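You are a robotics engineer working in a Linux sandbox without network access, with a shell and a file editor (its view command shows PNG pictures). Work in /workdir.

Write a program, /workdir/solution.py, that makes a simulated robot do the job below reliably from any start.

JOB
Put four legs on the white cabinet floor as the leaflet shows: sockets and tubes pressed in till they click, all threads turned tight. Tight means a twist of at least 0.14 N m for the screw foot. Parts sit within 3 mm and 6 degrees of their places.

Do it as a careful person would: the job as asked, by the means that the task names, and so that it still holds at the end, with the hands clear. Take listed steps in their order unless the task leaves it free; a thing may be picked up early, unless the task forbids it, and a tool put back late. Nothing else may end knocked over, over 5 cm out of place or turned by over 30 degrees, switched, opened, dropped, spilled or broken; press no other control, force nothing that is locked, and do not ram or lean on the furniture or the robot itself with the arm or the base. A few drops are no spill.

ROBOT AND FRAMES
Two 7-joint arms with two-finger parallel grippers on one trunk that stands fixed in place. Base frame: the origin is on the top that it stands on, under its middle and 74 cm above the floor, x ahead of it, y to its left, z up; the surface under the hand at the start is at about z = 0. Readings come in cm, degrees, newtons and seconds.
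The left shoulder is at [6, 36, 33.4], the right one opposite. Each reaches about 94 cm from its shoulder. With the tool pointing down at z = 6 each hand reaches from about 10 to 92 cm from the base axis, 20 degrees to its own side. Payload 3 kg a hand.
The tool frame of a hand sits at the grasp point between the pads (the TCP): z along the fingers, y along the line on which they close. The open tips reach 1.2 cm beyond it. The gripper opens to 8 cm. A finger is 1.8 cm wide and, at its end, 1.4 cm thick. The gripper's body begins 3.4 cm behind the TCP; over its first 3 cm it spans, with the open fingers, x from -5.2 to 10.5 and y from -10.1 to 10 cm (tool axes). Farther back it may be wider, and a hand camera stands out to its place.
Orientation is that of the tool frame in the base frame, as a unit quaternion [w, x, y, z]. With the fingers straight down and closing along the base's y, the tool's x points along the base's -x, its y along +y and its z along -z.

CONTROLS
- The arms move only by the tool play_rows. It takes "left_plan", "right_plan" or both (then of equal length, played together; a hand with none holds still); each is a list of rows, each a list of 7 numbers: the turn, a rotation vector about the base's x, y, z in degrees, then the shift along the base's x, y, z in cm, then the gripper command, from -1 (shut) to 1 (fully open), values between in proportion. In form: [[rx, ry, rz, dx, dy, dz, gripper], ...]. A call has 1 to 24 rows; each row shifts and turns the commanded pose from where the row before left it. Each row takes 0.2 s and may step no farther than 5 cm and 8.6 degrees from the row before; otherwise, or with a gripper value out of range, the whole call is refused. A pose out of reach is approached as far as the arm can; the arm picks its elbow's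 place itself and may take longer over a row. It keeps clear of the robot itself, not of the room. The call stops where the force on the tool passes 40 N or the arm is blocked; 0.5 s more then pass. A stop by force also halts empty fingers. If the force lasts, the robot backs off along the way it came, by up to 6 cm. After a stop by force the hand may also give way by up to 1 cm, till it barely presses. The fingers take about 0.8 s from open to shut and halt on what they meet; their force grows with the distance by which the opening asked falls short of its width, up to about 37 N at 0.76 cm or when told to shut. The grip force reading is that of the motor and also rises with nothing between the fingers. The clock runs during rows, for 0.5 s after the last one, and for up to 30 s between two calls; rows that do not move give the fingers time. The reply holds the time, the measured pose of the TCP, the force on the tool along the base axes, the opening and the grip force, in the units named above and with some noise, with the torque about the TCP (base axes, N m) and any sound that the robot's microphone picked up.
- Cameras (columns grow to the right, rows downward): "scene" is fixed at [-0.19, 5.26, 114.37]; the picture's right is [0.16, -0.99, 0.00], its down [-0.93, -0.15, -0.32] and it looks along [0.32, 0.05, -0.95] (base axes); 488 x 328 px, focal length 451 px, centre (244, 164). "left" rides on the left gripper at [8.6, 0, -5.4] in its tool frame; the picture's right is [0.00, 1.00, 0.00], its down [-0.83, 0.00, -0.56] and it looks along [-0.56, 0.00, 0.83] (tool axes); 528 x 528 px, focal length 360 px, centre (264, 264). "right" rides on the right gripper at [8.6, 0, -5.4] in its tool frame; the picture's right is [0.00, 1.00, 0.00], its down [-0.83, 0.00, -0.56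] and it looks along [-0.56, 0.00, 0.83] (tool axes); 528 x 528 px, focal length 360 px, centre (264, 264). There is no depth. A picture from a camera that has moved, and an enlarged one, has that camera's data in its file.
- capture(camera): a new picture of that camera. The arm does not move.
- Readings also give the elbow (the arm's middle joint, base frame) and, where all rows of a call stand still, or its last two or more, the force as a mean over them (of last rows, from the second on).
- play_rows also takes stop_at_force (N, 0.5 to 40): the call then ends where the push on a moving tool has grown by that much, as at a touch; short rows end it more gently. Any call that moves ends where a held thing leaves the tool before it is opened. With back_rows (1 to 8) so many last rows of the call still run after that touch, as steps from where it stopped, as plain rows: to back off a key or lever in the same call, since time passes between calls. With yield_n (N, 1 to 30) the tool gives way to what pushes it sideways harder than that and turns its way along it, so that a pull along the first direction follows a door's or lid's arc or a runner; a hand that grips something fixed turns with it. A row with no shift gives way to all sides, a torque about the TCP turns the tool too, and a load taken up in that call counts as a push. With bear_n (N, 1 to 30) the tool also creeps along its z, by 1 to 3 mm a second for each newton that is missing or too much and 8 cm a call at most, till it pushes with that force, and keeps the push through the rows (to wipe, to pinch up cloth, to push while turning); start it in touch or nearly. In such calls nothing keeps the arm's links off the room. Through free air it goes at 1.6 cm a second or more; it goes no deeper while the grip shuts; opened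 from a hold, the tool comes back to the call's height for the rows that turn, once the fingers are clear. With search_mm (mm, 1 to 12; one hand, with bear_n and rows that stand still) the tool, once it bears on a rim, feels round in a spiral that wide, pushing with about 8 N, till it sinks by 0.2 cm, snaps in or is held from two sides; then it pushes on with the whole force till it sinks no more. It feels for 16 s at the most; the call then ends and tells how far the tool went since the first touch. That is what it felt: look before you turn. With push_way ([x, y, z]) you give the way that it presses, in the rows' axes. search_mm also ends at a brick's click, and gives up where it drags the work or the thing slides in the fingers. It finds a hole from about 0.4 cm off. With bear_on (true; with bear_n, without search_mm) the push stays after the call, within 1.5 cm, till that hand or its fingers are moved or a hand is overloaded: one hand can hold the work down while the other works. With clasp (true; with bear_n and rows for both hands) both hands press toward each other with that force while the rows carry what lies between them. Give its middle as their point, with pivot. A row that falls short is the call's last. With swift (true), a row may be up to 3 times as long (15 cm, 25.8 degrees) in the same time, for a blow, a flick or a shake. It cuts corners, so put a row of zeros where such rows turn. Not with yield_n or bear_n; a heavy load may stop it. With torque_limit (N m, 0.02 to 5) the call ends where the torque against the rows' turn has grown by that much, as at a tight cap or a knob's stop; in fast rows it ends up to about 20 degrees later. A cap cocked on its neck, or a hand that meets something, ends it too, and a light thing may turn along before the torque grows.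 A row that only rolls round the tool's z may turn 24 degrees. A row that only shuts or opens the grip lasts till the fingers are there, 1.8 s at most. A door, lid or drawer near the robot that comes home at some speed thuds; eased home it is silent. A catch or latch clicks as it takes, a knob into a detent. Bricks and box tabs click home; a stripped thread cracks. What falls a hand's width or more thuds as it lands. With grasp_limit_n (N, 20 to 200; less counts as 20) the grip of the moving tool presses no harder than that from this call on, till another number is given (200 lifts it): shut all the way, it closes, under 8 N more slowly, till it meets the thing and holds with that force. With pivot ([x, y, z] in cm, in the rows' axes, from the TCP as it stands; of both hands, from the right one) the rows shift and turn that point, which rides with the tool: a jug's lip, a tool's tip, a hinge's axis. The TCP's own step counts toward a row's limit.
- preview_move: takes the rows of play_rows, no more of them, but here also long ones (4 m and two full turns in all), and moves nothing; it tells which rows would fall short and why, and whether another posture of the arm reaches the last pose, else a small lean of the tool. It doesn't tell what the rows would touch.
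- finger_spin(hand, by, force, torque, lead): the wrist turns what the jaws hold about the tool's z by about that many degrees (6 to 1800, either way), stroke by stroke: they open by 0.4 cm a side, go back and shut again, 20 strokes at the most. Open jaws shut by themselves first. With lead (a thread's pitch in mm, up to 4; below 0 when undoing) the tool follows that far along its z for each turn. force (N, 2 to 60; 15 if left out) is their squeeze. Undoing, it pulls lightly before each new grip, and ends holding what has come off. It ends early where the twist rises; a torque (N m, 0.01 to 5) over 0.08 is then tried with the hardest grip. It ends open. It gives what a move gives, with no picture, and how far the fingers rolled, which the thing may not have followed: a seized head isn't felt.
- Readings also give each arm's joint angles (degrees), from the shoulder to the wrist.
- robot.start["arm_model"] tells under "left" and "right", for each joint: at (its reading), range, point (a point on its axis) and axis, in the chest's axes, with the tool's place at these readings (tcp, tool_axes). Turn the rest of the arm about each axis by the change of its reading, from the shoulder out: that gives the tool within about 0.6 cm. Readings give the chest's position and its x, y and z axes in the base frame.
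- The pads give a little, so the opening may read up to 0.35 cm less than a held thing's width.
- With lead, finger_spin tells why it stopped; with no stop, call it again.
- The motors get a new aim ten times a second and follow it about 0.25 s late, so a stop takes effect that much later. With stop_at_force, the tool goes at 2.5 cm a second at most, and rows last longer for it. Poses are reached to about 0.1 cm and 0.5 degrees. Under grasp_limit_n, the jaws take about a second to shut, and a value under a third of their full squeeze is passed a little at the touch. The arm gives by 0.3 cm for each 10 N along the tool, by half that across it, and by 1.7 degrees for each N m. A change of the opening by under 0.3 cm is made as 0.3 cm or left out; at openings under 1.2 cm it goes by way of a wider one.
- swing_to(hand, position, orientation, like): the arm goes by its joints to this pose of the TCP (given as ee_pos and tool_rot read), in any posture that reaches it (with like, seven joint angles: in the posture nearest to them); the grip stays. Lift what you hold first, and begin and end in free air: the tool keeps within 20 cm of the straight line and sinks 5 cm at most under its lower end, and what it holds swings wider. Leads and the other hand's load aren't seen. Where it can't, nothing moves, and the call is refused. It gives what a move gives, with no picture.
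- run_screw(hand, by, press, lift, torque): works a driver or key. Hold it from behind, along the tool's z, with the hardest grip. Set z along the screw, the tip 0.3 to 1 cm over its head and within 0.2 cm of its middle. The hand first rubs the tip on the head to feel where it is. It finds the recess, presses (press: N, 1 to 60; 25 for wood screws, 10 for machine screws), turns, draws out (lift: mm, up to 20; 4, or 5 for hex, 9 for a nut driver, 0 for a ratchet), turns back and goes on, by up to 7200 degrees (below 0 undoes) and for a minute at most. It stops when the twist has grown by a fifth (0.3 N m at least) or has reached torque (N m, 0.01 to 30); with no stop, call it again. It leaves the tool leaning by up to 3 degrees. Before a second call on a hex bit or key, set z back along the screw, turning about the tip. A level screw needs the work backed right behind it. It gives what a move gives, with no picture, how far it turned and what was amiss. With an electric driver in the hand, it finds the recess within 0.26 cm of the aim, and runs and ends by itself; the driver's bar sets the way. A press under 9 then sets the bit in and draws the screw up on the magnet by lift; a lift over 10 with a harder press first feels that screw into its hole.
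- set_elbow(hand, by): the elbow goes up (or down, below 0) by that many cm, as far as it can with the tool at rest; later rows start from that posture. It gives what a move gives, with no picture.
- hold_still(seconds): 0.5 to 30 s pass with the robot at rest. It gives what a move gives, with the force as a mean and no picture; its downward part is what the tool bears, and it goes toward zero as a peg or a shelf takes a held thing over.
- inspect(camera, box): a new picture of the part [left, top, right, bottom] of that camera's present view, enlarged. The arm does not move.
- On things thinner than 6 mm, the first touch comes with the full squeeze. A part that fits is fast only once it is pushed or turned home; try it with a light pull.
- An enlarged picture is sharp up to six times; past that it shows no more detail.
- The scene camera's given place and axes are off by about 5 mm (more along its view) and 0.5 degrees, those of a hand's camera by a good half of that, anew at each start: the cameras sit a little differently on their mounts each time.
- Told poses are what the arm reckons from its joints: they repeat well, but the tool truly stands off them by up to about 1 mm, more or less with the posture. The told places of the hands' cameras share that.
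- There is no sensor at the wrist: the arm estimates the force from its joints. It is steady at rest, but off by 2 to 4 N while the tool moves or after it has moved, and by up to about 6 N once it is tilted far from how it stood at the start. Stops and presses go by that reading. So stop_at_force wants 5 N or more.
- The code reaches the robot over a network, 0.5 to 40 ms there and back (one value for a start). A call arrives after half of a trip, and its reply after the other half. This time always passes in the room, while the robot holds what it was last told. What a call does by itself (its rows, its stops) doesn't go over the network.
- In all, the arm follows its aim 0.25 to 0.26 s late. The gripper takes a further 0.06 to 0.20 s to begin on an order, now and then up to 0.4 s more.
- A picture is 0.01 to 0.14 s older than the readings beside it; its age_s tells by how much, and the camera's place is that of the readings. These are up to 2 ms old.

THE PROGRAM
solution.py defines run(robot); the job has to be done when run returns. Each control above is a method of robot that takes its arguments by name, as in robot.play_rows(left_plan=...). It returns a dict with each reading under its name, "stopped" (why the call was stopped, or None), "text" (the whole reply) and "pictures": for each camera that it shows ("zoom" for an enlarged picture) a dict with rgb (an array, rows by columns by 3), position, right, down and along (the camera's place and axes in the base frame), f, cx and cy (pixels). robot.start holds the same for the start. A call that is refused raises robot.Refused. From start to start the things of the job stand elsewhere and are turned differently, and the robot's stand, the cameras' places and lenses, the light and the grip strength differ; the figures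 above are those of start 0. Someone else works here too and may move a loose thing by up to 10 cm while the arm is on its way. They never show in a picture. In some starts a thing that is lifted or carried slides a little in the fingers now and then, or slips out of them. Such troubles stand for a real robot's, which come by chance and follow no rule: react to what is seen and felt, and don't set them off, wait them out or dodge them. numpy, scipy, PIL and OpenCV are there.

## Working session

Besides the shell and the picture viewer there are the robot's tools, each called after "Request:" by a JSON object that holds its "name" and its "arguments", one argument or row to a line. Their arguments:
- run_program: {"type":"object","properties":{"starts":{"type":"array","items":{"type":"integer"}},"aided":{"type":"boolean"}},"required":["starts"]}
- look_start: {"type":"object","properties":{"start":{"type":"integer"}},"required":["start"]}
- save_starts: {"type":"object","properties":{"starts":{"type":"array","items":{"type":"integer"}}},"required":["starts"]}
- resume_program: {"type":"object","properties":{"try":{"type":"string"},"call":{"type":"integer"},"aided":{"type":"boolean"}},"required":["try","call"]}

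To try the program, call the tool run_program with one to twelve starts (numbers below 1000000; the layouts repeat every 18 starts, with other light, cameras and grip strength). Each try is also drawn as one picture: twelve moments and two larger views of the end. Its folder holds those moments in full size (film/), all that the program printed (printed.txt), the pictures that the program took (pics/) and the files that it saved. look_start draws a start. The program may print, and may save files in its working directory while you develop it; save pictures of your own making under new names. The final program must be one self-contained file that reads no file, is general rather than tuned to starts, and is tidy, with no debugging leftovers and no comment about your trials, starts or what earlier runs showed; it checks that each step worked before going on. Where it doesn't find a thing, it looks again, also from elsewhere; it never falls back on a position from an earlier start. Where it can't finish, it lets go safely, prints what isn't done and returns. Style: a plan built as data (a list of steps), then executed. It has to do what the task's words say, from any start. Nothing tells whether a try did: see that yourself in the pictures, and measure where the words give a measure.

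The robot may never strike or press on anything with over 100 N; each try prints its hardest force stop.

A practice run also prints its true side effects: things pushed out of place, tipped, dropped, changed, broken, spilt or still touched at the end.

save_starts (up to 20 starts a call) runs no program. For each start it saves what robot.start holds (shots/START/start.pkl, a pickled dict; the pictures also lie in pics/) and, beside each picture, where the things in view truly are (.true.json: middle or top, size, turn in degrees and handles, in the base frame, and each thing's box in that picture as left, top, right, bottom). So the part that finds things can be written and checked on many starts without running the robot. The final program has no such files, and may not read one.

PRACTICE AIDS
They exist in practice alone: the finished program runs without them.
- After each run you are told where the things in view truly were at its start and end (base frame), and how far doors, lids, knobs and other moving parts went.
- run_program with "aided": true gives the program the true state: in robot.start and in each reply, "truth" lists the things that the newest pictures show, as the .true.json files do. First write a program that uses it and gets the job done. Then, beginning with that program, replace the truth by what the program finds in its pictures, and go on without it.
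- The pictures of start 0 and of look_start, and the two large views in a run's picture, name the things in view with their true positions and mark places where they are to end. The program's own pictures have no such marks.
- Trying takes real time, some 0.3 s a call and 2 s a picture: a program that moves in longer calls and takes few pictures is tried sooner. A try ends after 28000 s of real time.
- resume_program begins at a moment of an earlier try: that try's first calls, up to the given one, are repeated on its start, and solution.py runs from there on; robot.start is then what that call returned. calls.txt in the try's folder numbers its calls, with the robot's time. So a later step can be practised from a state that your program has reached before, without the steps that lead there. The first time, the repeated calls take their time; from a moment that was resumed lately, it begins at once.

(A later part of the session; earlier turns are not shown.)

```bash
cd /workdir && cat src/a*.py src/b*.py
```

```text
"""Put four legs (socket, tube, screw foot) on the white cabinet floor.

The hand cameras find the floor by its holes and the loose parts by their outlines. Every
grasp and every path is planned against that picture of the table, and every step is checked
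by sight, sound or touch before the next one begins.

Lengths are in cm and angles in degrees. A pose is a 4 x 4 matrix in the base frame.
"""
import functools
import itertools
from dataclasses import dataclass, field

import cv2
import numpy as np
from scipy.optimize import least_squares
from scipy.sparse.csgraph import dijkstra
from scipy.spatial.distance import cdist
from scipy.spatial.transform import Rotation


class Setback(Exception):
    """A step did not work out; it may be tried again after a fresh look."""


# --------------------------------------------------------------------------------------------
# Geometry
# --------------------------------------------------------------------------------------------

X, Y, UP = np.eye(3)
TOOL_DOWN = np.diag([-1.0, 1.0, -1.0])


def unit(vectors):
    return vectors / np.maximum(np.linalg.norm(vectors, axis=-1, keepdims=True), 1e-9)


def turn(axis, degrees):
    """Rotation matrices about a unit axis, one for each angle."""
    angle = np.radians(degrees)[..., None, None]
    cross = np.cross(np.eye(3), axis)
    return np.eye(3) + np.sin(angle) * cross + (1 - np.cos(angle)) * (cross @ cross)


def pose(position=(0, 0, 0), rotation=np.eye(3)):
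    position = np.asarray(position, float)
    result = np.zeros(np.broadcast_shapes(position.shape[:-1], rotation.shape[:-2]) + (4, 4))
    result[..., :3, :3], result[..., :3, 3], result[..., 3, 3] = rotation, position, 1
    return result


def nudge(six):
    """The pose given by a shift (cm) and a rotation vector (radians)."""
    return pose(six[:3], Rotation.from_rotvec(six[3:]).as_matrix())


def shifted(poses, shift):
    return pose(poses[..., :3, 3] + shift, poses[..., :3, :3])


def place_points(poses, points):
    return points @ np.swapaxes(poses[..., :3, :3], -1, -2) + poses[..., None, :3, 3]


def difference(start, end):
    """Shift (cm) and rotation vector (degrees) that lead from one pose to another."""
    rotation = end[..., :3, :3] @ np.swapaxes(start[..., :3, :3], -1, -2)
    return (end[..., :3, 3] - start[..., :3, 3],
            Rotation.from_matrix(rotation).as_rotvec(degrees=True))


def angle_between(a, b):
    return np.degrees(np.arccos(np.clip(np.sum(unit(a) * unit(b), axis=-1), -1, 1)))


def tilt_of(poses):
    return angle_between(poses[..., :3, 2], UP)


def frame_from(first, second):
    """The rotation whose x is the first direction and whose y lies toward the second."""
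    x = unit(first)
    z = unit(np.cross(x, second))
    return np.stack(np.broadcast_arrays(x, np.cross(z, x), z), axis=-1)


def tool_rotation(yaw=0.0, pitch=0.0, roll=0.0):
    """Fingers down, then leaning; at a positive pitch the camera's side of the hand is up."""
    return turn(UP, yaw) @ turn(X, roll) @ turn(Y, pitch) @ TOOL_DOWN


class Solid:
    """A box with rounded upright edges; fully rounded, it is a cylinder."""

    def __init__(self, where, half, rounding=0.0):
        self.pose, self.half, self.rounding = where, np.asarray(half, float), rounding
        reach = np.abs(where[:3, :3]) @ self.half
        self.low, self.high = where[:3, 3] - reach, where[:3, 3] + reach

    def moved(self, by):
        return Solid(by @ self.pose, self.half, self.rounding)

    def distance(self, points):
        x, y, z = (np.abs((points - self.pose[:3, 3]) @ self.pose[:3, :3]) - self.half).T
        x, y = x + self.rounding, y + self.rounding
        side = (np.hypot(np.maximum(x, 0), np.maximum(y, 0))
                + np.minimum(np.maximum(x, y), 0) - self.rounding)
        return (np.hypot(np.maximum(side, 0), np.maximum(z, 0))
                + np.minimum(np.maximum(side, z), 0)).T

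    def blocks(self, points, eye):
        """Whether the solid stands between each point and an eye."""
        start = self.pose[:3, :3].T @ (points - self.pose[:3, 3]).T
        way = self.pose[:3, :3].T @ (eye - points).T + 1e-9
        middles, spans = -start / way, np.abs((self.half[:, None] - 0.03) / way)
        enter, leave = (middles - spans).max(0, initial=0), (middles + spans).min(0, initial=1)
        nearest = np.clip(-np.sum(start[:2] * way[:2], 0) / np.sum(way[:2] ** 2, 0), enter, leave)
        radius = np.hypot(*self.half[:2] - self.rounding) + self.rounding - 0.03
        return (enter < leave) & (np.hypot(*start[:2] + nearest * way[:2]) < radius)

    def outline(self, spacing):
        """Points round the cross-section and their outward normals, in the solid's frame."""
        inner = self.half[:2] - self.rounding
        count = max(2, round(self.rounding * np.pi / 2 / spacing))
        corner = (np.arange(count) + 0.5) * 90 / count
        points, normals = [], []
        for quarter, sign in enumerate(([1, 1], [-1, 1], [-1, -1], [1, -1])):
            arc = turn(UP, 90 * quarter + corner)[:, :2, 0]
            if self.rounding:
                points.append(inner * sign + self.rounding * arc)
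                normals.append(arc)
            out, along = turn(UP, 90.0 * quarter)[:2, :2].T
            steps = int(np.ceil(2 * inner[1 - quarter % 2] / spacing))
            offsets = ((np.arange(steps) + 0.5) * 2 / max(steps, 1) - 1) * inner[1 - quarter % 2]
            points.append(out * self.half[:2] + offsets[:, None] * along)
            normals.append(np.tile(out, (steps, 1)))
        return [np.pad(np.concatenate(rows), ((0, 0), (0, 1))) for rows in (points, normals)]

    def rims(self, spacing=0.5):
        """Points round both end faces: enough to span the solid."""
        ring = (self.outline(spacing)[0] if self.rounding else
                np.array([[1, 1, 0], [1, -1, 0], [-1, 1, 0], [-1, -1, 0]]) * self.half)
        return place_points(self.pose, np.concatenate([ring + UP * self.half, ring - UP * self.half]))

    def skin(self, spacing):
        """Points all over the surface of a plain box."""
        steps = [np.linspace(-1, 1, int(np.ceil(2 * h / spacing)) + 1) for h in self.half]
        grid = np.array(list(itertools.product(*steps)))
        return place_points(self.pose, grid[np.abs(grid).max(1) == 1] * self.half)


def box(xs, ys, zs, rounding=0.0):
    spans = np.array([xs, ys, zs], float)
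    return Solid(pose(spans.mean(1)), np.abs(spans[:, 1] - spans[:, 0]) / 2, rounding)


def cylinder(radius, zs, x=0.0, y=0.0):
    return box((x - radius, x + radius), (y - radius, y + radius), zs, radius)


def clearance(solids, points, reach=4.0):
    """Distance of each point from the nearest solid, counted up to the reach."""
    flat = points.reshape(-1, 3)
    gaps = np.full(len(flat), float(reach))
    x, y, z = np.ascontiguousarray(flat.T)
    low, high = flat.min(0, initial=1e3) - reach, flat.max(0, initial=-1e3) + reach
    for solid in solids:
        if (solid.low > high).any() or (solid.high < low).any():
            continue
        (x0, y0, z0), (x1, y1, z1) = solid.low - reach, solid.high + reach
        near = np.flatnonzero((x > x0) & (x < x1) & (y > y0) & (y < y1) & (z > z0) & (z < z1))
        gaps[near] = np.minimum(gaps[near], solid.distance(flat[near]))
    return gaps.reshape(points.shape[:-1])


def ball_gaps(points, centres, radii):
    """Distance of each point from the nearest of some balls."""
    squared = (np.sum(points ** 2, -1)[..., :, None] + np.sum(centres ** 2, -1)[..., None, :]
               - 2 * points @ np.swapaxes(centres, -1, -2))
    return (np.sqrt(np.maximum(squared, 0)) - radii).min(-1)



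# --------------------------------------------------------------------------------------------
# The kit
# --------------------------------------------------------------------------------------------

EDGE_SPACING = 0.3


@dataclass(eq=False)
class Kind:
    """The shape of a part. Its origin is its middle; z points up once it is fitted."""
    name: str
    solids: list
    mouths: list = field(default_factory=list)      # (radius, z) of rims round its hollows
    bore: float = 0.0       # radius of a hole right through it
    ribs: list = field(default_factory=list)        # in the fingers' way, but hard to see
    grips: list = field(default_factory=list)       # (width, x, z, cost) where the pads may hold it
    pinches: list = field(default_factory=list)     # (width, z, radius) for holding it end to end
    rests: tuple = ()       # tilts about its x at which it lies still on a flat top
    round: bool = True      # it fits at any turn about its z; else at two, half a turn apart
    seat: float = 0.0       # height of its middle over the floor's top when it is home
    entry: float = 0.0      # it meets the mouth of its place this far above home
    loose: float = 0.0      # and slides in without force until this far above home
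    push: float = 0.0       # N with which the hand bears on it as it goes in

    def __post_init__(self):
        self.points = np.concatenate([solid.rims(1.0) for solid in self.solids])
        self.edges = [edges_of(solid) for solid in self.solids]
        self.edges += [edges_of(cylinder(radius, (z - 0.01, z)))[:, -1:] for radius, z in self.mouths]


def edges_of(solid):
    """Rings round a solid from end to end, as points and the normals of its side there."""
    ring, normals = solid.outline(EDGE_SPACING)
    heights = np.linspace(-1, 1, int(2 * solid.half[2] / EDGE_SPACING) + 2) * solid.half[2]
    order = np.argsort(np.arctan2(ring[:, 1], ring[:, 0]))
    points = ring[order] + heights[:, None, None] * UP + solid.pose[:3, 3]
    return np.stack(np.broadcast_arrays(points, normals[order]))


def socket_rib(angle):
    slope = pose((2.2, 0, 0), turn(Y, 50.0))
    return box((-1.1, 1.1), (-0.15, 0.15), (-0.4, 0.4)).moved(pose(rotation=turn(UP, angle)) @ slope)


SOCKET = Kind('socket',
              [box((-4.16, 4.16), (-2.65, 2.65), (-1.05, -0.59), 0.8), cylinder(1.95, (-0.59, 2.0)),
               cylinder(0.46, (-2.07, -1.07), x=3.2), cylinder(0.46, (-2.07, -1.07), x=-3.2)],
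              mouths=[(1.5, 2.0)], ribs=[socket_rib(a) for a in (25.0, -25.0, 155.0, -155.0)],
              grips=[(3.9, 0, 0.9, 0), (3.9, 0, 1.4, 0.4), (3.9, 0, 1.8, 1.5),
                     (5.3, 0, -0.8, 2), (0.9, 3.2, -2.25, 3), (0.9, -3.2, -2.25, 3)],
              pinches=[(3.05, 0.5, 1.7)], rests=(0, 25, 104, 180), round=False,
              seat=1.07, entry=1.0, loose=0.12, push=30)
TUBE = Kind('tube', [cylinder(1.72, (-1.92, 4.05)), cylinder(1.5, (-4.04, -1.92))],
            mouths=[(1.08, 4.06), (1.0, -4.0)], bore=1.08,
            grips=[(3.4, 0, z, abs(z - 1) / 5) for z in (-1, 0, 1, 2, 3.1)] + [(3.0, 0, -3.2, 1)],
            rests=(0, 90, 180), seat=5.0, entry=2.25, loose=0.12, push=30)
FOOT = Kind('foot', [cylinder(2.52, (0.86, 2.25)), cylinder(1.02, (-2.21, 0.86))],
            mouths=[(2.0, 2.26)], grips=[(5.1, 0, 1.5, 0), (2.0, 0, -0.7, 0.3), (2.0, 0, -1.4, 0.8)],
            rests=(0, 64, 90, 180), seat=8.42, entry=3.0, loose=1.2, push=9)
KINDS = (SOCKET, TUBE, FOOT)
THREAD_PITCH = 0.3
TIGHTENING_TORQUE = 0.35    # N m: over the 0.14 asked for by more than the reading's doubt

LEAFLET = Kind('leaflet', [
    box((-0.1, 0.1), (-21, 21), (-28.2, 0)).moved(pose((0, 0, 26.5), turn(Y, lean)))
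    for lean in (20.0, -20.0)] + [box((-9.7, 9.7), (-21, 21), (-0.1, 0.2))])

# The floor's frame has its origin in the middle of its top face.
BOARD_HEIGHT, FLOOR_HEIGHT = 1.5, 3.3
LEGS = {'far right': np.array([7.5, -11.5, 0]), 'far left': np.array([7.5, 11.5, 0]),
        'near left': np.array([-7.5, 11.5, 0]), 'near right': np.array([-7.5, -11.5, 0])}
LEG_PLACES = np.array(list(LEGS.values()))
HOLES = np.concatenate([LEG_PLACES - 3.2 * X, LEG_PLACES + 3.2 * X])
HOLE_RADIUS = 0.48
FLOOR = box((-13.2, 13.2), (-16.5, 16.5), (-9, 0))
BOARD = box((-14.7, 18.3), (-43, 43), (-9, BOARD_HEIGHT - FLOOR_HEIGHT))
HOLDERS = [box((x - length / 2, x + length / 2), (y - width / 2, y + width / 2), (-1.8, top))
           for x, length, width, top in ((-5.7, 9, 4.2, -0.5), (4.3, 4.6, 4.6, -0.6), (13, 4.2, 4.2, 0.2))
           for y in (-35, -24.5, 24.5, 35)]
BRACKETS = [box((x * 10.2, x * 14.2), (y * 13.5, y * 17.5), (-1.8, -0.7))
            for x in (-1, 1) for y in (-1, 1)]


@dataclass(eq=False)
class Part:
    kind: Kind
    pose: np.ndarray
    fitted: bool = False    # it stands in its place on the floor
    quality: float = 0.0    # how well the pictures bear out its pose

    @property
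    def middle(self):
        return self.pose[:3, 3]

    @property
    def tip(self):
        """The middle of the end that goes in first."""
        return self.middle + self.kind.points[:, 2].min() * self.pose[:3, 2]

    def solids(self):
        return [solid.moved(self.pose) for solid in self.kind.solids + self.kind.ribs]
```

```bash
cd /workdir && cat src/c*.py src/d*.py
```

```text
# --------------------------------------------------------------------------------------------
# The robot's body
# --------------------------------------------------------------------------------------------

TABLE = box((-200, 200), (-200, 200), (-50, 0))
CAMERA_POST = [cylinder(4.8, (0, 9)), box((-12.7, 7.4), (-2.7, 2.7), (8.8, 11.3)),
               cylinder(1.8, (0, 105)).moved(pose((-0.3, 0, 11), turn(Y, -12.7)))]
CAMERA_MOUNT = pose((8.6, 0, -5.4), np.array([Y, unit(np.array([-0.827, 0, -0.562])),
                                              unit(np.array([-0.562, 0, 0.827]))]).T)
PALM = np.concatenate([
    box((-2.1, 2.1), (-10.1, 10.1), (-11, -3.4)).skin(2.3),
    box((-5.2, -2.9), (-1.7, 1.7), (-8.3, -4.5)).skin(2.0),
    box((-1.5, 1.5), (-1.2, 1.2), (-2.4, 0)).moved(CAMERA_MOUNT).skin(1.6),
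    np.linspace((3, 0, -9), (8, 0, -7), 4)])
FINGERTIP = np.array([(x * (0.9 if z < 1.1 else 0.55), y, z) for x in (-1, -0.5, 0, 0.5, 1)
                      for y in (0, 0.7, 1.4) for z in (1.2, 0.85, 0.15, -0.6)])
FINGER_SHANK = np.array([(x, y, z) for x in (-1.1, 0, 1.1) for y, z in (
    (1.8, -1.4), (2.4, -2.4), (2.4, -3.3), (1.1, -1.5), (0.9, -2.4))])
HAND_OUTLINE = np.concatenate([PALM[::3], np.linspace((0, -5.4, 1), (0, 5.4, 1), 5)])
HAND_BALLS = np.array([(0, y, -7, 4.2) for y in np.linspace(-7.5, 7.5, 5)]
                      + [(0, y, -1, 2.6) for y in np.linspace(-4.5, 4.5, 4)]
                      + [(-3.5, 0, -6.4, 3), (5, 0, -8, 2.5), (9.2, 0, -6.6, 2.5)])
PAD_MIDDLE = 0.3            # how far the pads' middle lies beyond the TCP
EMPTY_OPENING = 0.4         # no part is as thin as this


def finger_solids(opening):
    return [solid for side in (-1, 1) for solid in (
        box((-0.95, 0.95), side * (opening / 2 + np.array([0, 1.5])), (-0.7, 1.25)),
        box((-1.15, 1.15), side * (opening / 2 + np.array([0.6, 2.0])), (-1.6, -0.6)),
        box((-1.2, 1.2), side * (opening / 2 + np.array([0.9, 2.6])), (-3.5, -1.6)))]


def finger_points(opening):
    """Points on both fingers in the tool frame, for one opening or for many."""
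    finger = np.concatenate([FINGERTIP, FINGER_SHANK]) + np.multiply.outer(opening, Y / 2)[..., None, :]
    return np.concatenate([finger, finger * [1, -1, 1]], axis=-2)


def base_solids(shoulder):
    """The fixed foot of an arm."""
    solids = [cylinder(7.5, (0, 6)), cylinder(6.6, (6, 14)), box((-15.5, 1), (-9.6, 9.6), (0, 1.5)),
              box((-15.5, 0), (-8.4, 8.4), (0, 5)), box((-15.5, 0), (-7.2, 7.2), (0, 11))]
    return [solid.moved(pose(shoulder * [1, 1, 0])) for solid in solids]


class Chain:
    """Kinematics and bulk of one arm."""

    # Its balls: up to the elbow, up to the wrist, from the shoulder on, from the wrist on.
    TRUNK, LIMB, MOVING, WRIST = slice(17), slice(26), slice(8, None), slice(26, None)

    def __init__(self, model, chest):
        self.low, self.high = np.array(model['range']).T
        self.axes, self.points = unit(np.array(model['axis'])), np.array(model['point']) + chest
        rotation = Rotation.from_matrix(np.array(model['tool_axes']).T).as_matrix()
        self.tool = pose(np.array(model['tcp']) + chest, rotation)
        self.tool, self.points, axes = self.forward(-np.array(model['at']))
        self.axes = np.round(axes)
        self.shoulder = self.points[1]
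        self.side = np.sign(self.shoulder[1])

    def forward(self, joints):
        """The tool's pose, and a point on each joint's axis with that axis."""
        rotation, shift, points, axes = np.eye(3), np.zeros(joints.shape[:-1] + (3,)), [], []
        for index, (point, axis) in enumerate(zip(self.points, self.axes)):
            points.append(rotation @ point + shift)
            rotation = rotation @ turn(axis, joints[..., index])
            axes.append(rotation @ axis)
            shift = points[-1] - rotation @ point
        return pose(shift, rotation) @ self.tool, np.stack(points, -2), np.stack(axes, -2)

    def margin(self, joints):
        return np.minimum(joints - self.low, self.high - joints)

    def postures(self, tools, step=8.0, least_margin=5.0):
        """Joint angles that reach each tool pose, and the index of the pose that each reaches.

        With the last joint given, the wrist's place fixes the elbow's angle, and the forearm
        has to stand at a right angle to the sixth axis: that leaves four closed-form answers.
        """
        spins = np.arange(self.low[6] + least_margin + 1, self.high[6] - least_margin, step)
        which, last = (grid.ravel() for grid in np.meshgrid(np.arange(len(tools)), spins))
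        hand = tools[which] @ np.linalg.inv(self.tool)
        link6 = hand[:, :3, :3] @ turn(self.axes[6], -last)
        flange = place_points(hand, self.points[6:])[:, 0]
        span = flange + link6 @ (self.points[5] - self.points[6]) - self.shoulder
        upper, lower = self.points[3] - self.shoulder, self.points[5] - self.points[3]
        cosine = ((np.sum(span ** 2, 1) - upper @ upper - lower @ lower)
                  / (2 * np.linalg.norm(upper) * np.linalg.norm(lower)))
        elbow = np.degrees(np.arccos(np.clip(cosine, -1, 1))) + angle_between(upper, lower)
        bend = turn(self.axes[3], elbow)
        rest_span, rest_forearm = upper + bend @ lower, bend @ UP
        sixth = link6 @ self.axes[5]
        frame = frame_from(span, sixth)
        along = np.sum(unit(rest_span) * rest_forearm, 1)
        across = -along * np.sum(sixth * frame[..., 0], 1) / np.sum(sixth * frame[..., 1], 1)
        aside = 1 - along ** 2 - across ** 2
        found = []
        for sign, lean in itertools.product((1, -1), repeat=2):
            local = np.stack([along, across, sign * np.sqrt(np.maximum(aside, 0))], 1)
            forearm = np.einsum('nij,nj->ni', frame, local)
            arm = frame_from(span, forearm) @ np.swapaxes(frame_from(rest_span, rest_forearm), 1, 2)
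            wrist = np.swapaxes(arm @ bend, 1, 2) @ link6
            joints = np.degrees(np.stack([
                np.arctan2(lean * arm[:, 1, 2], lean * arm[:, 0, 2]),
                lean * np.arccos(np.clip(arm[:, 2, 2], -1, 1)),
                np.arctan2(lean * arm[:, 2, 1], -lean * arm[:, 2, 0]), np.zeros(len(arm)),
                np.arctan2(-wrist[:, 0, 1], wrist[:, 1, 1]),
                np.arctan2(-wrist[:, 2, 0], wrist[:, 2, 2]), np.zeros(len(arm))], 1)) * self.axes.sum(1)
            joints[:, 3], joints[:, 6] = elbow, last
            good = (np.abs(cosine) < 1) & (aside > 0) & (self.margin(joints).min(1) > least_margin)
            found.append((joints[good], which[good]))
        return [np.concatenate(column) for column in zip(*found)]

    def jacobian(self, joints):
        tool, points, axes = self.forward(joints)
        levers = np.cross(axes, tool[..., None, :3, 3] - points) / 40
        return tool, np.swapaxes(np.concatenate([levers, axes], -1), -1, -2)

    def follow(self, joints, goals, steps=6):
        """The postures that straight rows lead through, and how far they end from the goals."""
        start = self.forward(joints)[0]
        shift, rotation = difference(start, goals)
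        path = []
        for share in np.minimum(np.arange(1, steps + 2) / steps, 1):
            turned = Rotation.from_rotvec(share * rotation, degrees=True).as_matrix()
            tool, jacobian = self.jacobian(joints)
            to_go = difference(tool, pose(start[:, :3, 3] + share * shift, turned @ start[:, :3, :3]))
            error = np.concatenate([to_go[0] / 40, np.radians(to_go[1])], 1)[..., None]
            flipped = np.swapaxes(jacobian, 1, 2)
            change = flipped @ np.linalg.solve(jacobian @ flipped + 1e-4 * np.eye(6), error)
            joints = joints + np.degrees(change[..., 0])
            path.append(joints)
        return np.stack(path, 1), np.linalg.norm(difference(self.forward(joints)[0], goals)[0], axis=1)

    def balls(self, joints):
        """The tool's pose, and centres and radii of balls that cover the links."""
        tool, points, axes = self.forward(joints)
        shoulder, upper_end, elbow, wrist = (points[..., i, :] for i in (1, 2, 3, 5))
        forearm = axes[..., 4, :] * self.axes[4, 2]
        plate = -self.side * axes[..., 5, :] * self.axes[5, 1]
        tcp, sideways, ahead = (tool[..., :3, i] for i in (3, 1, 2))
        links = [
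            (shoulder - 18 * UP, shoulder - 5 * UP, 5.8, 4),
            (shoulder - 7 * axes[..., 1, :], shoulder + 7 * axes[..., 1, :], 6.2, 4),
            (0.8 * shoulder + 0.2 * upper_end, 0.25 * shoulder + 0.75 * upper_end, 6.3, 5),
            (elbow - 5.5 * axes[..., 3, :], elbow + 5.5 * axes[..., 3, :], 6.2, 4),
            (wrist - 33 * forearm, wrist - 22 * forearm, 6.2, 3),
            (wrist - 19 * forearm + 3 * plate, wrist - 4 * forearm + 8 * plate, 5.0, 6),
            (wrist - plate, wrist + 7.5 * plate, 5.6, 3),
            (tcp - 24.5 * ahead, tcp - 13 * ahead, 4.9, 4),
            (tcp - 12.5 * ahead - 7.5 * sideways, tcp - 12.5 * ahead + 7.5 * sideways, 2.4, 6)]
        centres = np.concatenate([np.linspace(a, b, count, axis=-2) for a, b, _, count in links], -2)
        return tool, centres, np.repeat([link[2] for link in links], [link[3] for link in links])



class Arm:
    """One arm with its hand and camera: its latest readings and its plain moves."""

    def __init__(self, robot, name):
        self.robot, self.name = robot, name
        self.chain = Chain(robot.start['arm_model'][name], np.array(robot.start['chest position']))
        self.base = base_solids(self.chain.shoulder)
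        self.camera_error = np.eye(4)
        self.white = None       # the colour that its camera gives to the floor
        self.grip = 1.0
        self.load = None        # the part in the fingers
        self.hold = None        # its pose in the tool frame
        self.gripped = None     # the same as it was grasped, or as it was after its last slide
        self.sounds = []
        self.trail = []         # postures that it has swung through
        self.refused = []       # postures that it would not swing to
        self.read(robot.start)

    def read(self, reply):
        w, x, y, z = reply[self.name + '_tool_rot']
        self.tool = pose(reply[self.name + '_ee_pos'], Rotation.from_quat([x, y, z, w]).as_matrix())
        self.joints = np.array(reply[self.name + '_joint angles'])
        self.force = np.array(reply[self.name + '_ft_force'])
        self.opening = reply[self.name + '_opening']
        self.sounds += [line for line in reply.get('text', '').splitlines() if line.startswith('heard')]
        if self.load:
            self.load.pose = self.tool @ self.hold
        return reply

    def call(self, control, **arguments):
        try:
            return self.read(getattr(self.robot, control)(**arguments))
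        except self.robot.Refused as refusal:
            raise Setback(f'the {self.name} arm refused to move: {refusal}') from None

    def play(self, steps, **options):
        """Play rows of a turn and a shift each; tell why they stopped, if they did."""
        rows = [[*map(float, step), float(self.grip)] for step in steps]
        for first in range(0, len(rows), 24):
            options[self.name + '_plan'] = rows[first:first + 24]
            stopped = self.call('play_rows', **options)['stopped']
            if stopped:
                return stopped
        return None

    def move(self, goal, pace=2.0, stop_at_force=15):
        """Go straight to a pose, by so many cm a row, unless something is in the way."""
        shift, rotation = difference(self.tool, goal)
        count = int(max(np.linalg.norm(shift) / pace, np.linalg.norm(rotation) / 6)) + 1
        step = np.concatenate([rotation, shift]) / count
        return self.play([step] * count, stop_at_force=stop_at_force)

    def is_at(self, goal, within=0.4):
        shift, rotation = difference(self.tool, goal)
        return np.linalg.norm(shift) < within and np.linalg.norm(rotation) < 8 * within

    def settle_at(self, goal, within=0.04):
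        """Work off what friction in the joints has left of a move."""
        for _ in range(3):
            if self.is_at(goal, within) or self.move(goal):
                break

    def open_to(self, width):
        self.grip = np.clip(width / 4 - 1, -1, 1)
        self.play(np.zeros((1, 6)))

    def swing(self, joints):
        """Go to a posture by the joints, unless the arm refuses that way."""
        goal = self.chain.forward(joints)[0]
        x, y, z, w = Rotation.from_matrix(goal[:3, :3]).as_quat().tolist()
        try:
            reply = self.robot.swing_to(hand=self.name, position=goal[:3, 3].tolist(),
                                        orientation=[w, x, y, z], like=joints.tolist())
        except self.robot.Refused:
            return False
        self.trail.append(self.joints)
        self.read(reply)
        self.check_load()
        if not self.is_at(goal, 1.5):
            raise Setback(f'the {self.name} arm was stopped on its way: {reply["stopped"]}')
        return True

    def hop_to(self, posture):
        """Swing along a line in joint space, in hops that bulge too little for the arm to seek
        its own way. The answer tells whether the arm has kept to that line up to its end."""
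        for _ in range(20):
            line = np.linspace(self.joints, posture, 25)
            places = self.chain.forward(line)[0][:, :3, 3]
            ends = [end for end in (24, 18, 13, 9, 6, 3) if is_direct(places[:end + 1])] or [1]
            reach = next((end for end in ends if self.swing(line[end])), None)
            if not reach or np.abs(self.joints - line[reach]).max() > 20:
                self.refused.append(line[reach or ends[-1]])
                break
            if reach == 24:
                return True
        return False

    def check_load(self):
        if self.load and self.opening < EMPTY_OPENING:
            lost, self.load = self.load, None
            raise Setback(f'the {lost.kind.name} slipped out of the fingers')

    def hand_points(self):
        """Points on the hand and on its load, in the tool frame."""
        load = [place_points(self.hold, self.load.kind.points)] if self.load else []
        return np.concatenate([PALM, finger_points(self.opening), *load])

    def bulk(self, joints):
        """Centres and radii of balls that cover the links and the hand."""
        tool, centres, radii = self.chain.balls(joints)
        return (np.concatenate([centres, place_points(tool, HAND_BALLS[:, :3])]),
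                np.concatenate([radii, HAND_BALLS[:, 3]]))


# --------------------------------------------------------------------------------------------
# Moving without touching anything
# --------------------------------------------------------------------------------------------

# The arms stay over the bench, under the head of the post, and do not reach round behind it.
BOUNDS = [box((-200, 200), (-200, -88), (0, 200)), box((100, 200), (-200, 200), (0, 200)),
          box((-200, -38), (-200, 200), (0, 200)), box((-200, 5), (-10, 10), (75, 200)),
          box((-200, -10), (-1, 1), (0, 200))]
TRAVEL_MARGIN = 2.0
WAYS_OUT = 4 * unit(np.array([way for way in itertools.product((-1, 0, 1), repeat=3) if any(way)]))
PARKED = np.array([0.0, -32, 0, 105, 0, 75, 0])


class Workspace:
    """All that stands on the table, and the ways through it."""

    def __init__(self, robot):
        self.arms = [Arm(robot, name) for name in ('left', 'right')]
        self.floor = None       # the floor's pose, once it has been found
        self.bench = TABLE
        self.furniture = []     # floor, board, holders and leaflet
        self.leaflet = []
        self.screen = None      # it stands along the bench's left edge
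        self.parts = []
        self.misses = []        # tool poses at which a grasp has failed
        self.random = np.random.default_rng(0)

    def other(self, arm):
        return self.arms[arm is self.arms[0]]

    def loose(self, kinds=KINDS):
        return [part for part in self.parts if part.kind in kinds and not part.fitted]

    def things(self, but=None):
        loads = [but] + [arm.load for arm in self.arms]
        return self.furniture + [solid for part in self.parts if part not in loads
                                 for solid in part.solids()]

    def obstacles(self, but=None):
        bases = [solid for arm in self.arms for solid in arm.base]
        return [TABLE, self.screen, *BOUNDS, *CAMERA_POST, *bases, *self.things(but)]

    def body_room(self, arm, joints, other_joints=PARKED):
        """How much more room the links have, and the hand beside the robot, than they need.

        The robot's own guard stops an arm a few cm short of either arm.
        """
        other = self.other(arm)
        tool, centres, radii = arm.chain.balls(joints)
        hand, other_arm = place_points(tool, HAND_OUTLINE), other.bulk(other_joints)
        (links, sizes), (wrist, girths), trunk, limb = (
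            (centres[..., span, :], radii[span])
            for span in (Chain.MOVING, Chain.WRIST, Chain.TRUNK, Chain.LIMB))
        gaps = [clearance(self.obstacles(), links, reach=10) - sizes - 1,
                clearance(CAMERA_POST, links, reach=11) - sizes - 2,
                clearance(arm.base + other.base, links, reach=12) - sizes - 3.2,
                clearance(arm.base, hand, reach=6) - 3,
                clearance(other.base, hand, reach=7) - 4.4,
                ball_gaps(links, *other_arm) - sizes - 3.2,
                ball_gaps(hand, *other_arm) - 4.6,
                ball_gaps(hand, *limb) - 4,
                ball_gaps(wrist, *trunk) - girths - 3.2]
        if arm.refused:
            gaps.append(np.abs(joints[..., None, :] - arm.refused).max(-1) / 4 - 2)
        return np.min([gap.min(-1) for gap in gaps], axis=0)

    def travel_room(self, arm, joints):
        """The spare room of the hand and of the body, for swinging through each posture."""
        hand = place_points(arm.chain.forward(joints)[0], arm.hand_points())
        return np.stack([clearance(self.obstacles(), hand).min(-1) - TRAVEL_MARGIN,
                         self.body_room(arm, joints, self.other(arm).joints)], -1)

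    @staticmethod
    def strain(arm, joints):
        """A cost for postures near a joint's end, stretched, bent back, wrung or with a low elbow."""
        tight = np.maximum(0, 1 - arm.chain.margin(joints) / 25)
        _, lean, upper_twist, bend, lower_twist, wrist, _ = np.moveaxis(joints, -1, 0)
        elbow_height = arm.chain.forward(joints)[1][..., 3, 2]
        beyond = [(55 - bend) / 12, (-45 - lean) / 8, (np.abs(upper_twist) - 85) / 20,
                  (np.abs(lower_twist) - 110) / 30, -wrist / 20, (50 - elbow_height) / 25]
        return 3 * np.sum(tight ** 2, -1) + np.maximum(beyond, 0).sum(0)

    def best_posture(self, arm, tools, costs=0.0, onward=()):
        """The cheapest way to reach one of the tool poses and to go straight on from there.

        Each entry of `onward` holds, for each tool pose, a pose to go to from it. The answer
        is the cost, the index of the pose, and the postures at it and at each onward pose.
        """
        if not len(tools):
            return None
        joints, which = arm.chain.postures(tools, step=8.0 if len(tools) < 30 else 16.0)
        away = np.abs(joints - arm.joints)
        total = (np.broadcast_to(costs, len(tools))[which] + self.strain(arm, joints)
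                 + (away.max(1) + away.mean(1)) / 250)
        order = np.argsort(total)[:640]
        for batch in np.split(order, [40, 160]):
            room = self.body_room(arm, joints[batch]) if len(batch) else batch
            batch, room = batch[room > 0][:40], room[room > 0][:40]
            if not len(batch):
                continue
            stops, cost = [joints[batch]], total[batch]
            for goals in onward:
                path, miss = arm.chain.follow(stops[0], goals[which[batch]])
                fine = (miss < 0.1) & (arm.chain.margin(path).min((1, 2)) > 4)
                on_the_way = self.body_room(arm, path[:, 1::2]).min(1)
                room = np.minimum(room, np.where(fine, on_the_way, -1))
                cost = cost + (self.strain(arm, path).max(1) / 2
                               + np.abs(path[:, -1] - stops[0]).max(1) / 60)
                stops.append(path[:, -1])
            cost = np.where(room > 0, cost + np.maximum(0, 2 - room) / 1.5, np.inf)
            best = np.argmin(cost)
            if np.isfinite(cost[best]):
                return cost[best], which[batch[best]], [stop[best] for stop in stops]
        return None

    def free_stretch(self, arm, start, end, least):
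        """The postures from a start toward an end, as far as they are free."""
        line = np.linspace(start, end, int(np.abs(end - start).max() / 2) + 3)
        free = np.all(self.travel_room(arm, line) >= least, axis=1)
        return line[:np.argmin(np.append(free, False))]

    def shortest_way(self, arm, nodes, least):
        """The shortest free path from the first posture to the second by way of the others."""
        places = arm.chain.forward(nodes)[0][:, :3, 3]
        lengths, free = cdist(nodes, nodes) + 2 * cdist(places, places) + 25, set()
        while True:
            distance, before = dijkstra(lengths, indices=0, return_predecessors=True)
            if np.isinf(distance[1]):
                return None
            path = [1]
            while path[0]:
                path.insert(0, before[path[0]])
            for a, b in set(zip(path, path[1:])) - free:
                if not np.array_equal(self.free_stretch(arm, nodes[a], nodes[b], least)[-1:], nodes[[b]]):
                    lengths[a, b] = lengths[b, a] = 0
                    break
                free.add((a, b))
            else:
                return nodes[path[1:]]

    def explore(self, arm, ends, least):
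        """Grow a tree of free moves from each end; give the postures by which they join."""
        trees = [[[end]] for end in ends]
        for attempt in range(1200):
            trees.reverse()
            target = ends[attempt // 2 % 2] + self.random.normal(size=7) * (25 + attempt / 10)
            target = np.clip(target, arm.chain.low + 5, arm.chain.high - 5)
            branches = []
            for tree in trees:
                nearest = tree[np.argmin(cdist([target], [branch[-1] for branch in tree]))]
                stretch = self.free_stretch(arm, nearest[-1], target, least)
                if len(stretch) < 3:
                    break
                if branches and np.array_equal(stretch[-1], target):
                    return np.array(branches[0][1:] + nearest[1:])
                target = stretch[min(len(stretch) - 2, 20)]
                tree.append(nearest + [target])
                branches.append(tree[-1])
        return np.zeros((0, 7))

    def route(self, arm, goal):
        """Postures that lead to the goal: straight, over the top, or wherever there is a way."""
        chain, ends = arm.chain, np.array([arm.joints, goal])
        least = np.minimum(0, self.travel_room(arm, ends).min(0) - 0.2)
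        tools = chain.forward(ends)[0]
        raised = [chain.follow(ends, shifted(tools, height * UP))[0][:, -1] for height in (6, 14, 26)]
        nodes = np.clip(np.vstack(raised + arm.trail[-8:]), chain.low + 5, chain.high - 5)
        nodes = np.concatenate([ends, nodes[np.all(self.travel_room(arm, nodes) >= least, axis=1)]])
        for _ in range(3):
            way = self.shortest_way(arm, nodes, least)
            if way is not None:
                return way
            nodes = np.concatenate([nodes, self.explore(arm, ends, np.minimum(0, least + 0.15))])
        arm.refused.append(goal)
        raise Setback(f'no free way was found for the {arm.name} arm')

    def ease(self, arm):
        """While the arm is too cramped to swing, shift the hand toward where it has more room."""
        for _ in range(4):
            now = self.travel_room(arm, arm.joints)
            if now[1] > -0.2:
                break
            goals = shifted(arm.tool, WAYS_OUT)
            path, miss = arm.chain.follow(np.tile(arm.joints, (len(goals), 1)), goals)
            hand, body = self.travel_room(arm, path).T
            fine = ((miss < 0.1) & (arm.chain.margin(path[:, -1]).min(1) > 2)
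                    & (hand.min(0) > min(0, now[0] - 0.2)) & (body[-1] > now[1]))
            if not fine.any():
                break
            arm.move(goals[np.argmax(np.where(fine, body[-1], -np.inf))])

    def travel(self, arm, goal):
        """Swing to a posture, by another way if the arm refuses one."""
        if goal is not PARKED:
            self.park(self.other(arm))
        for _ in range(4):
            self.ease(arm)
            if all(arm.hop_to(posture) for posture in self.route(arm, goal)):
                return
        raise Setback(f'the {arm.name} arm refused the ways that were planned')

    def aim_camera(self, arm, eyes, target, costs=0.0, rolls=np.arange(0.0, 360, 30)):
        """Bring the hand's camera to one of some places, looking at the target, if it can be."""
        upright = frame_from(target - eyes, X + 0.1 * Y)[:, None, :, [1, 2, 0]]
        tools = pose(eyes[:, None], upright @ turn(UP, rolls)) @ np.linalg.inv(CAMERA_MOUNT)
        costs = np.repeat(np.broadcast_to(costs, len(eyes)), len(rolls))
        tools = tools.reshape(-1, 4, 4)
        free = clearance(self.obstacles(), place_points(tools, arm.hand_points())).min(1) > 3
        found = self.best_posture(arm, tools[free], costs[free])
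        if found:
            self.travel(arm, found[2][0])
        return bool(found)

    def park(self, arm):
        """Hold the hand high up at the arm's own side, where it waits while the other works."""
        if np.abs(arm.joints - PARKED).max() > 10:
            self.travel(arm, PARKED)


def screen_at(y):
    return box((-200, 200), (y, 200), (0, 200))


def is_direct(places):
    chord = np.linspace(places[0], places[-1], len(places))
    return (np.linalg.norm(places - chord, axis=1).max() < 12
            and places[:, 2].min() > min(places[0, 2], places[-1, 2]) - 3)
```

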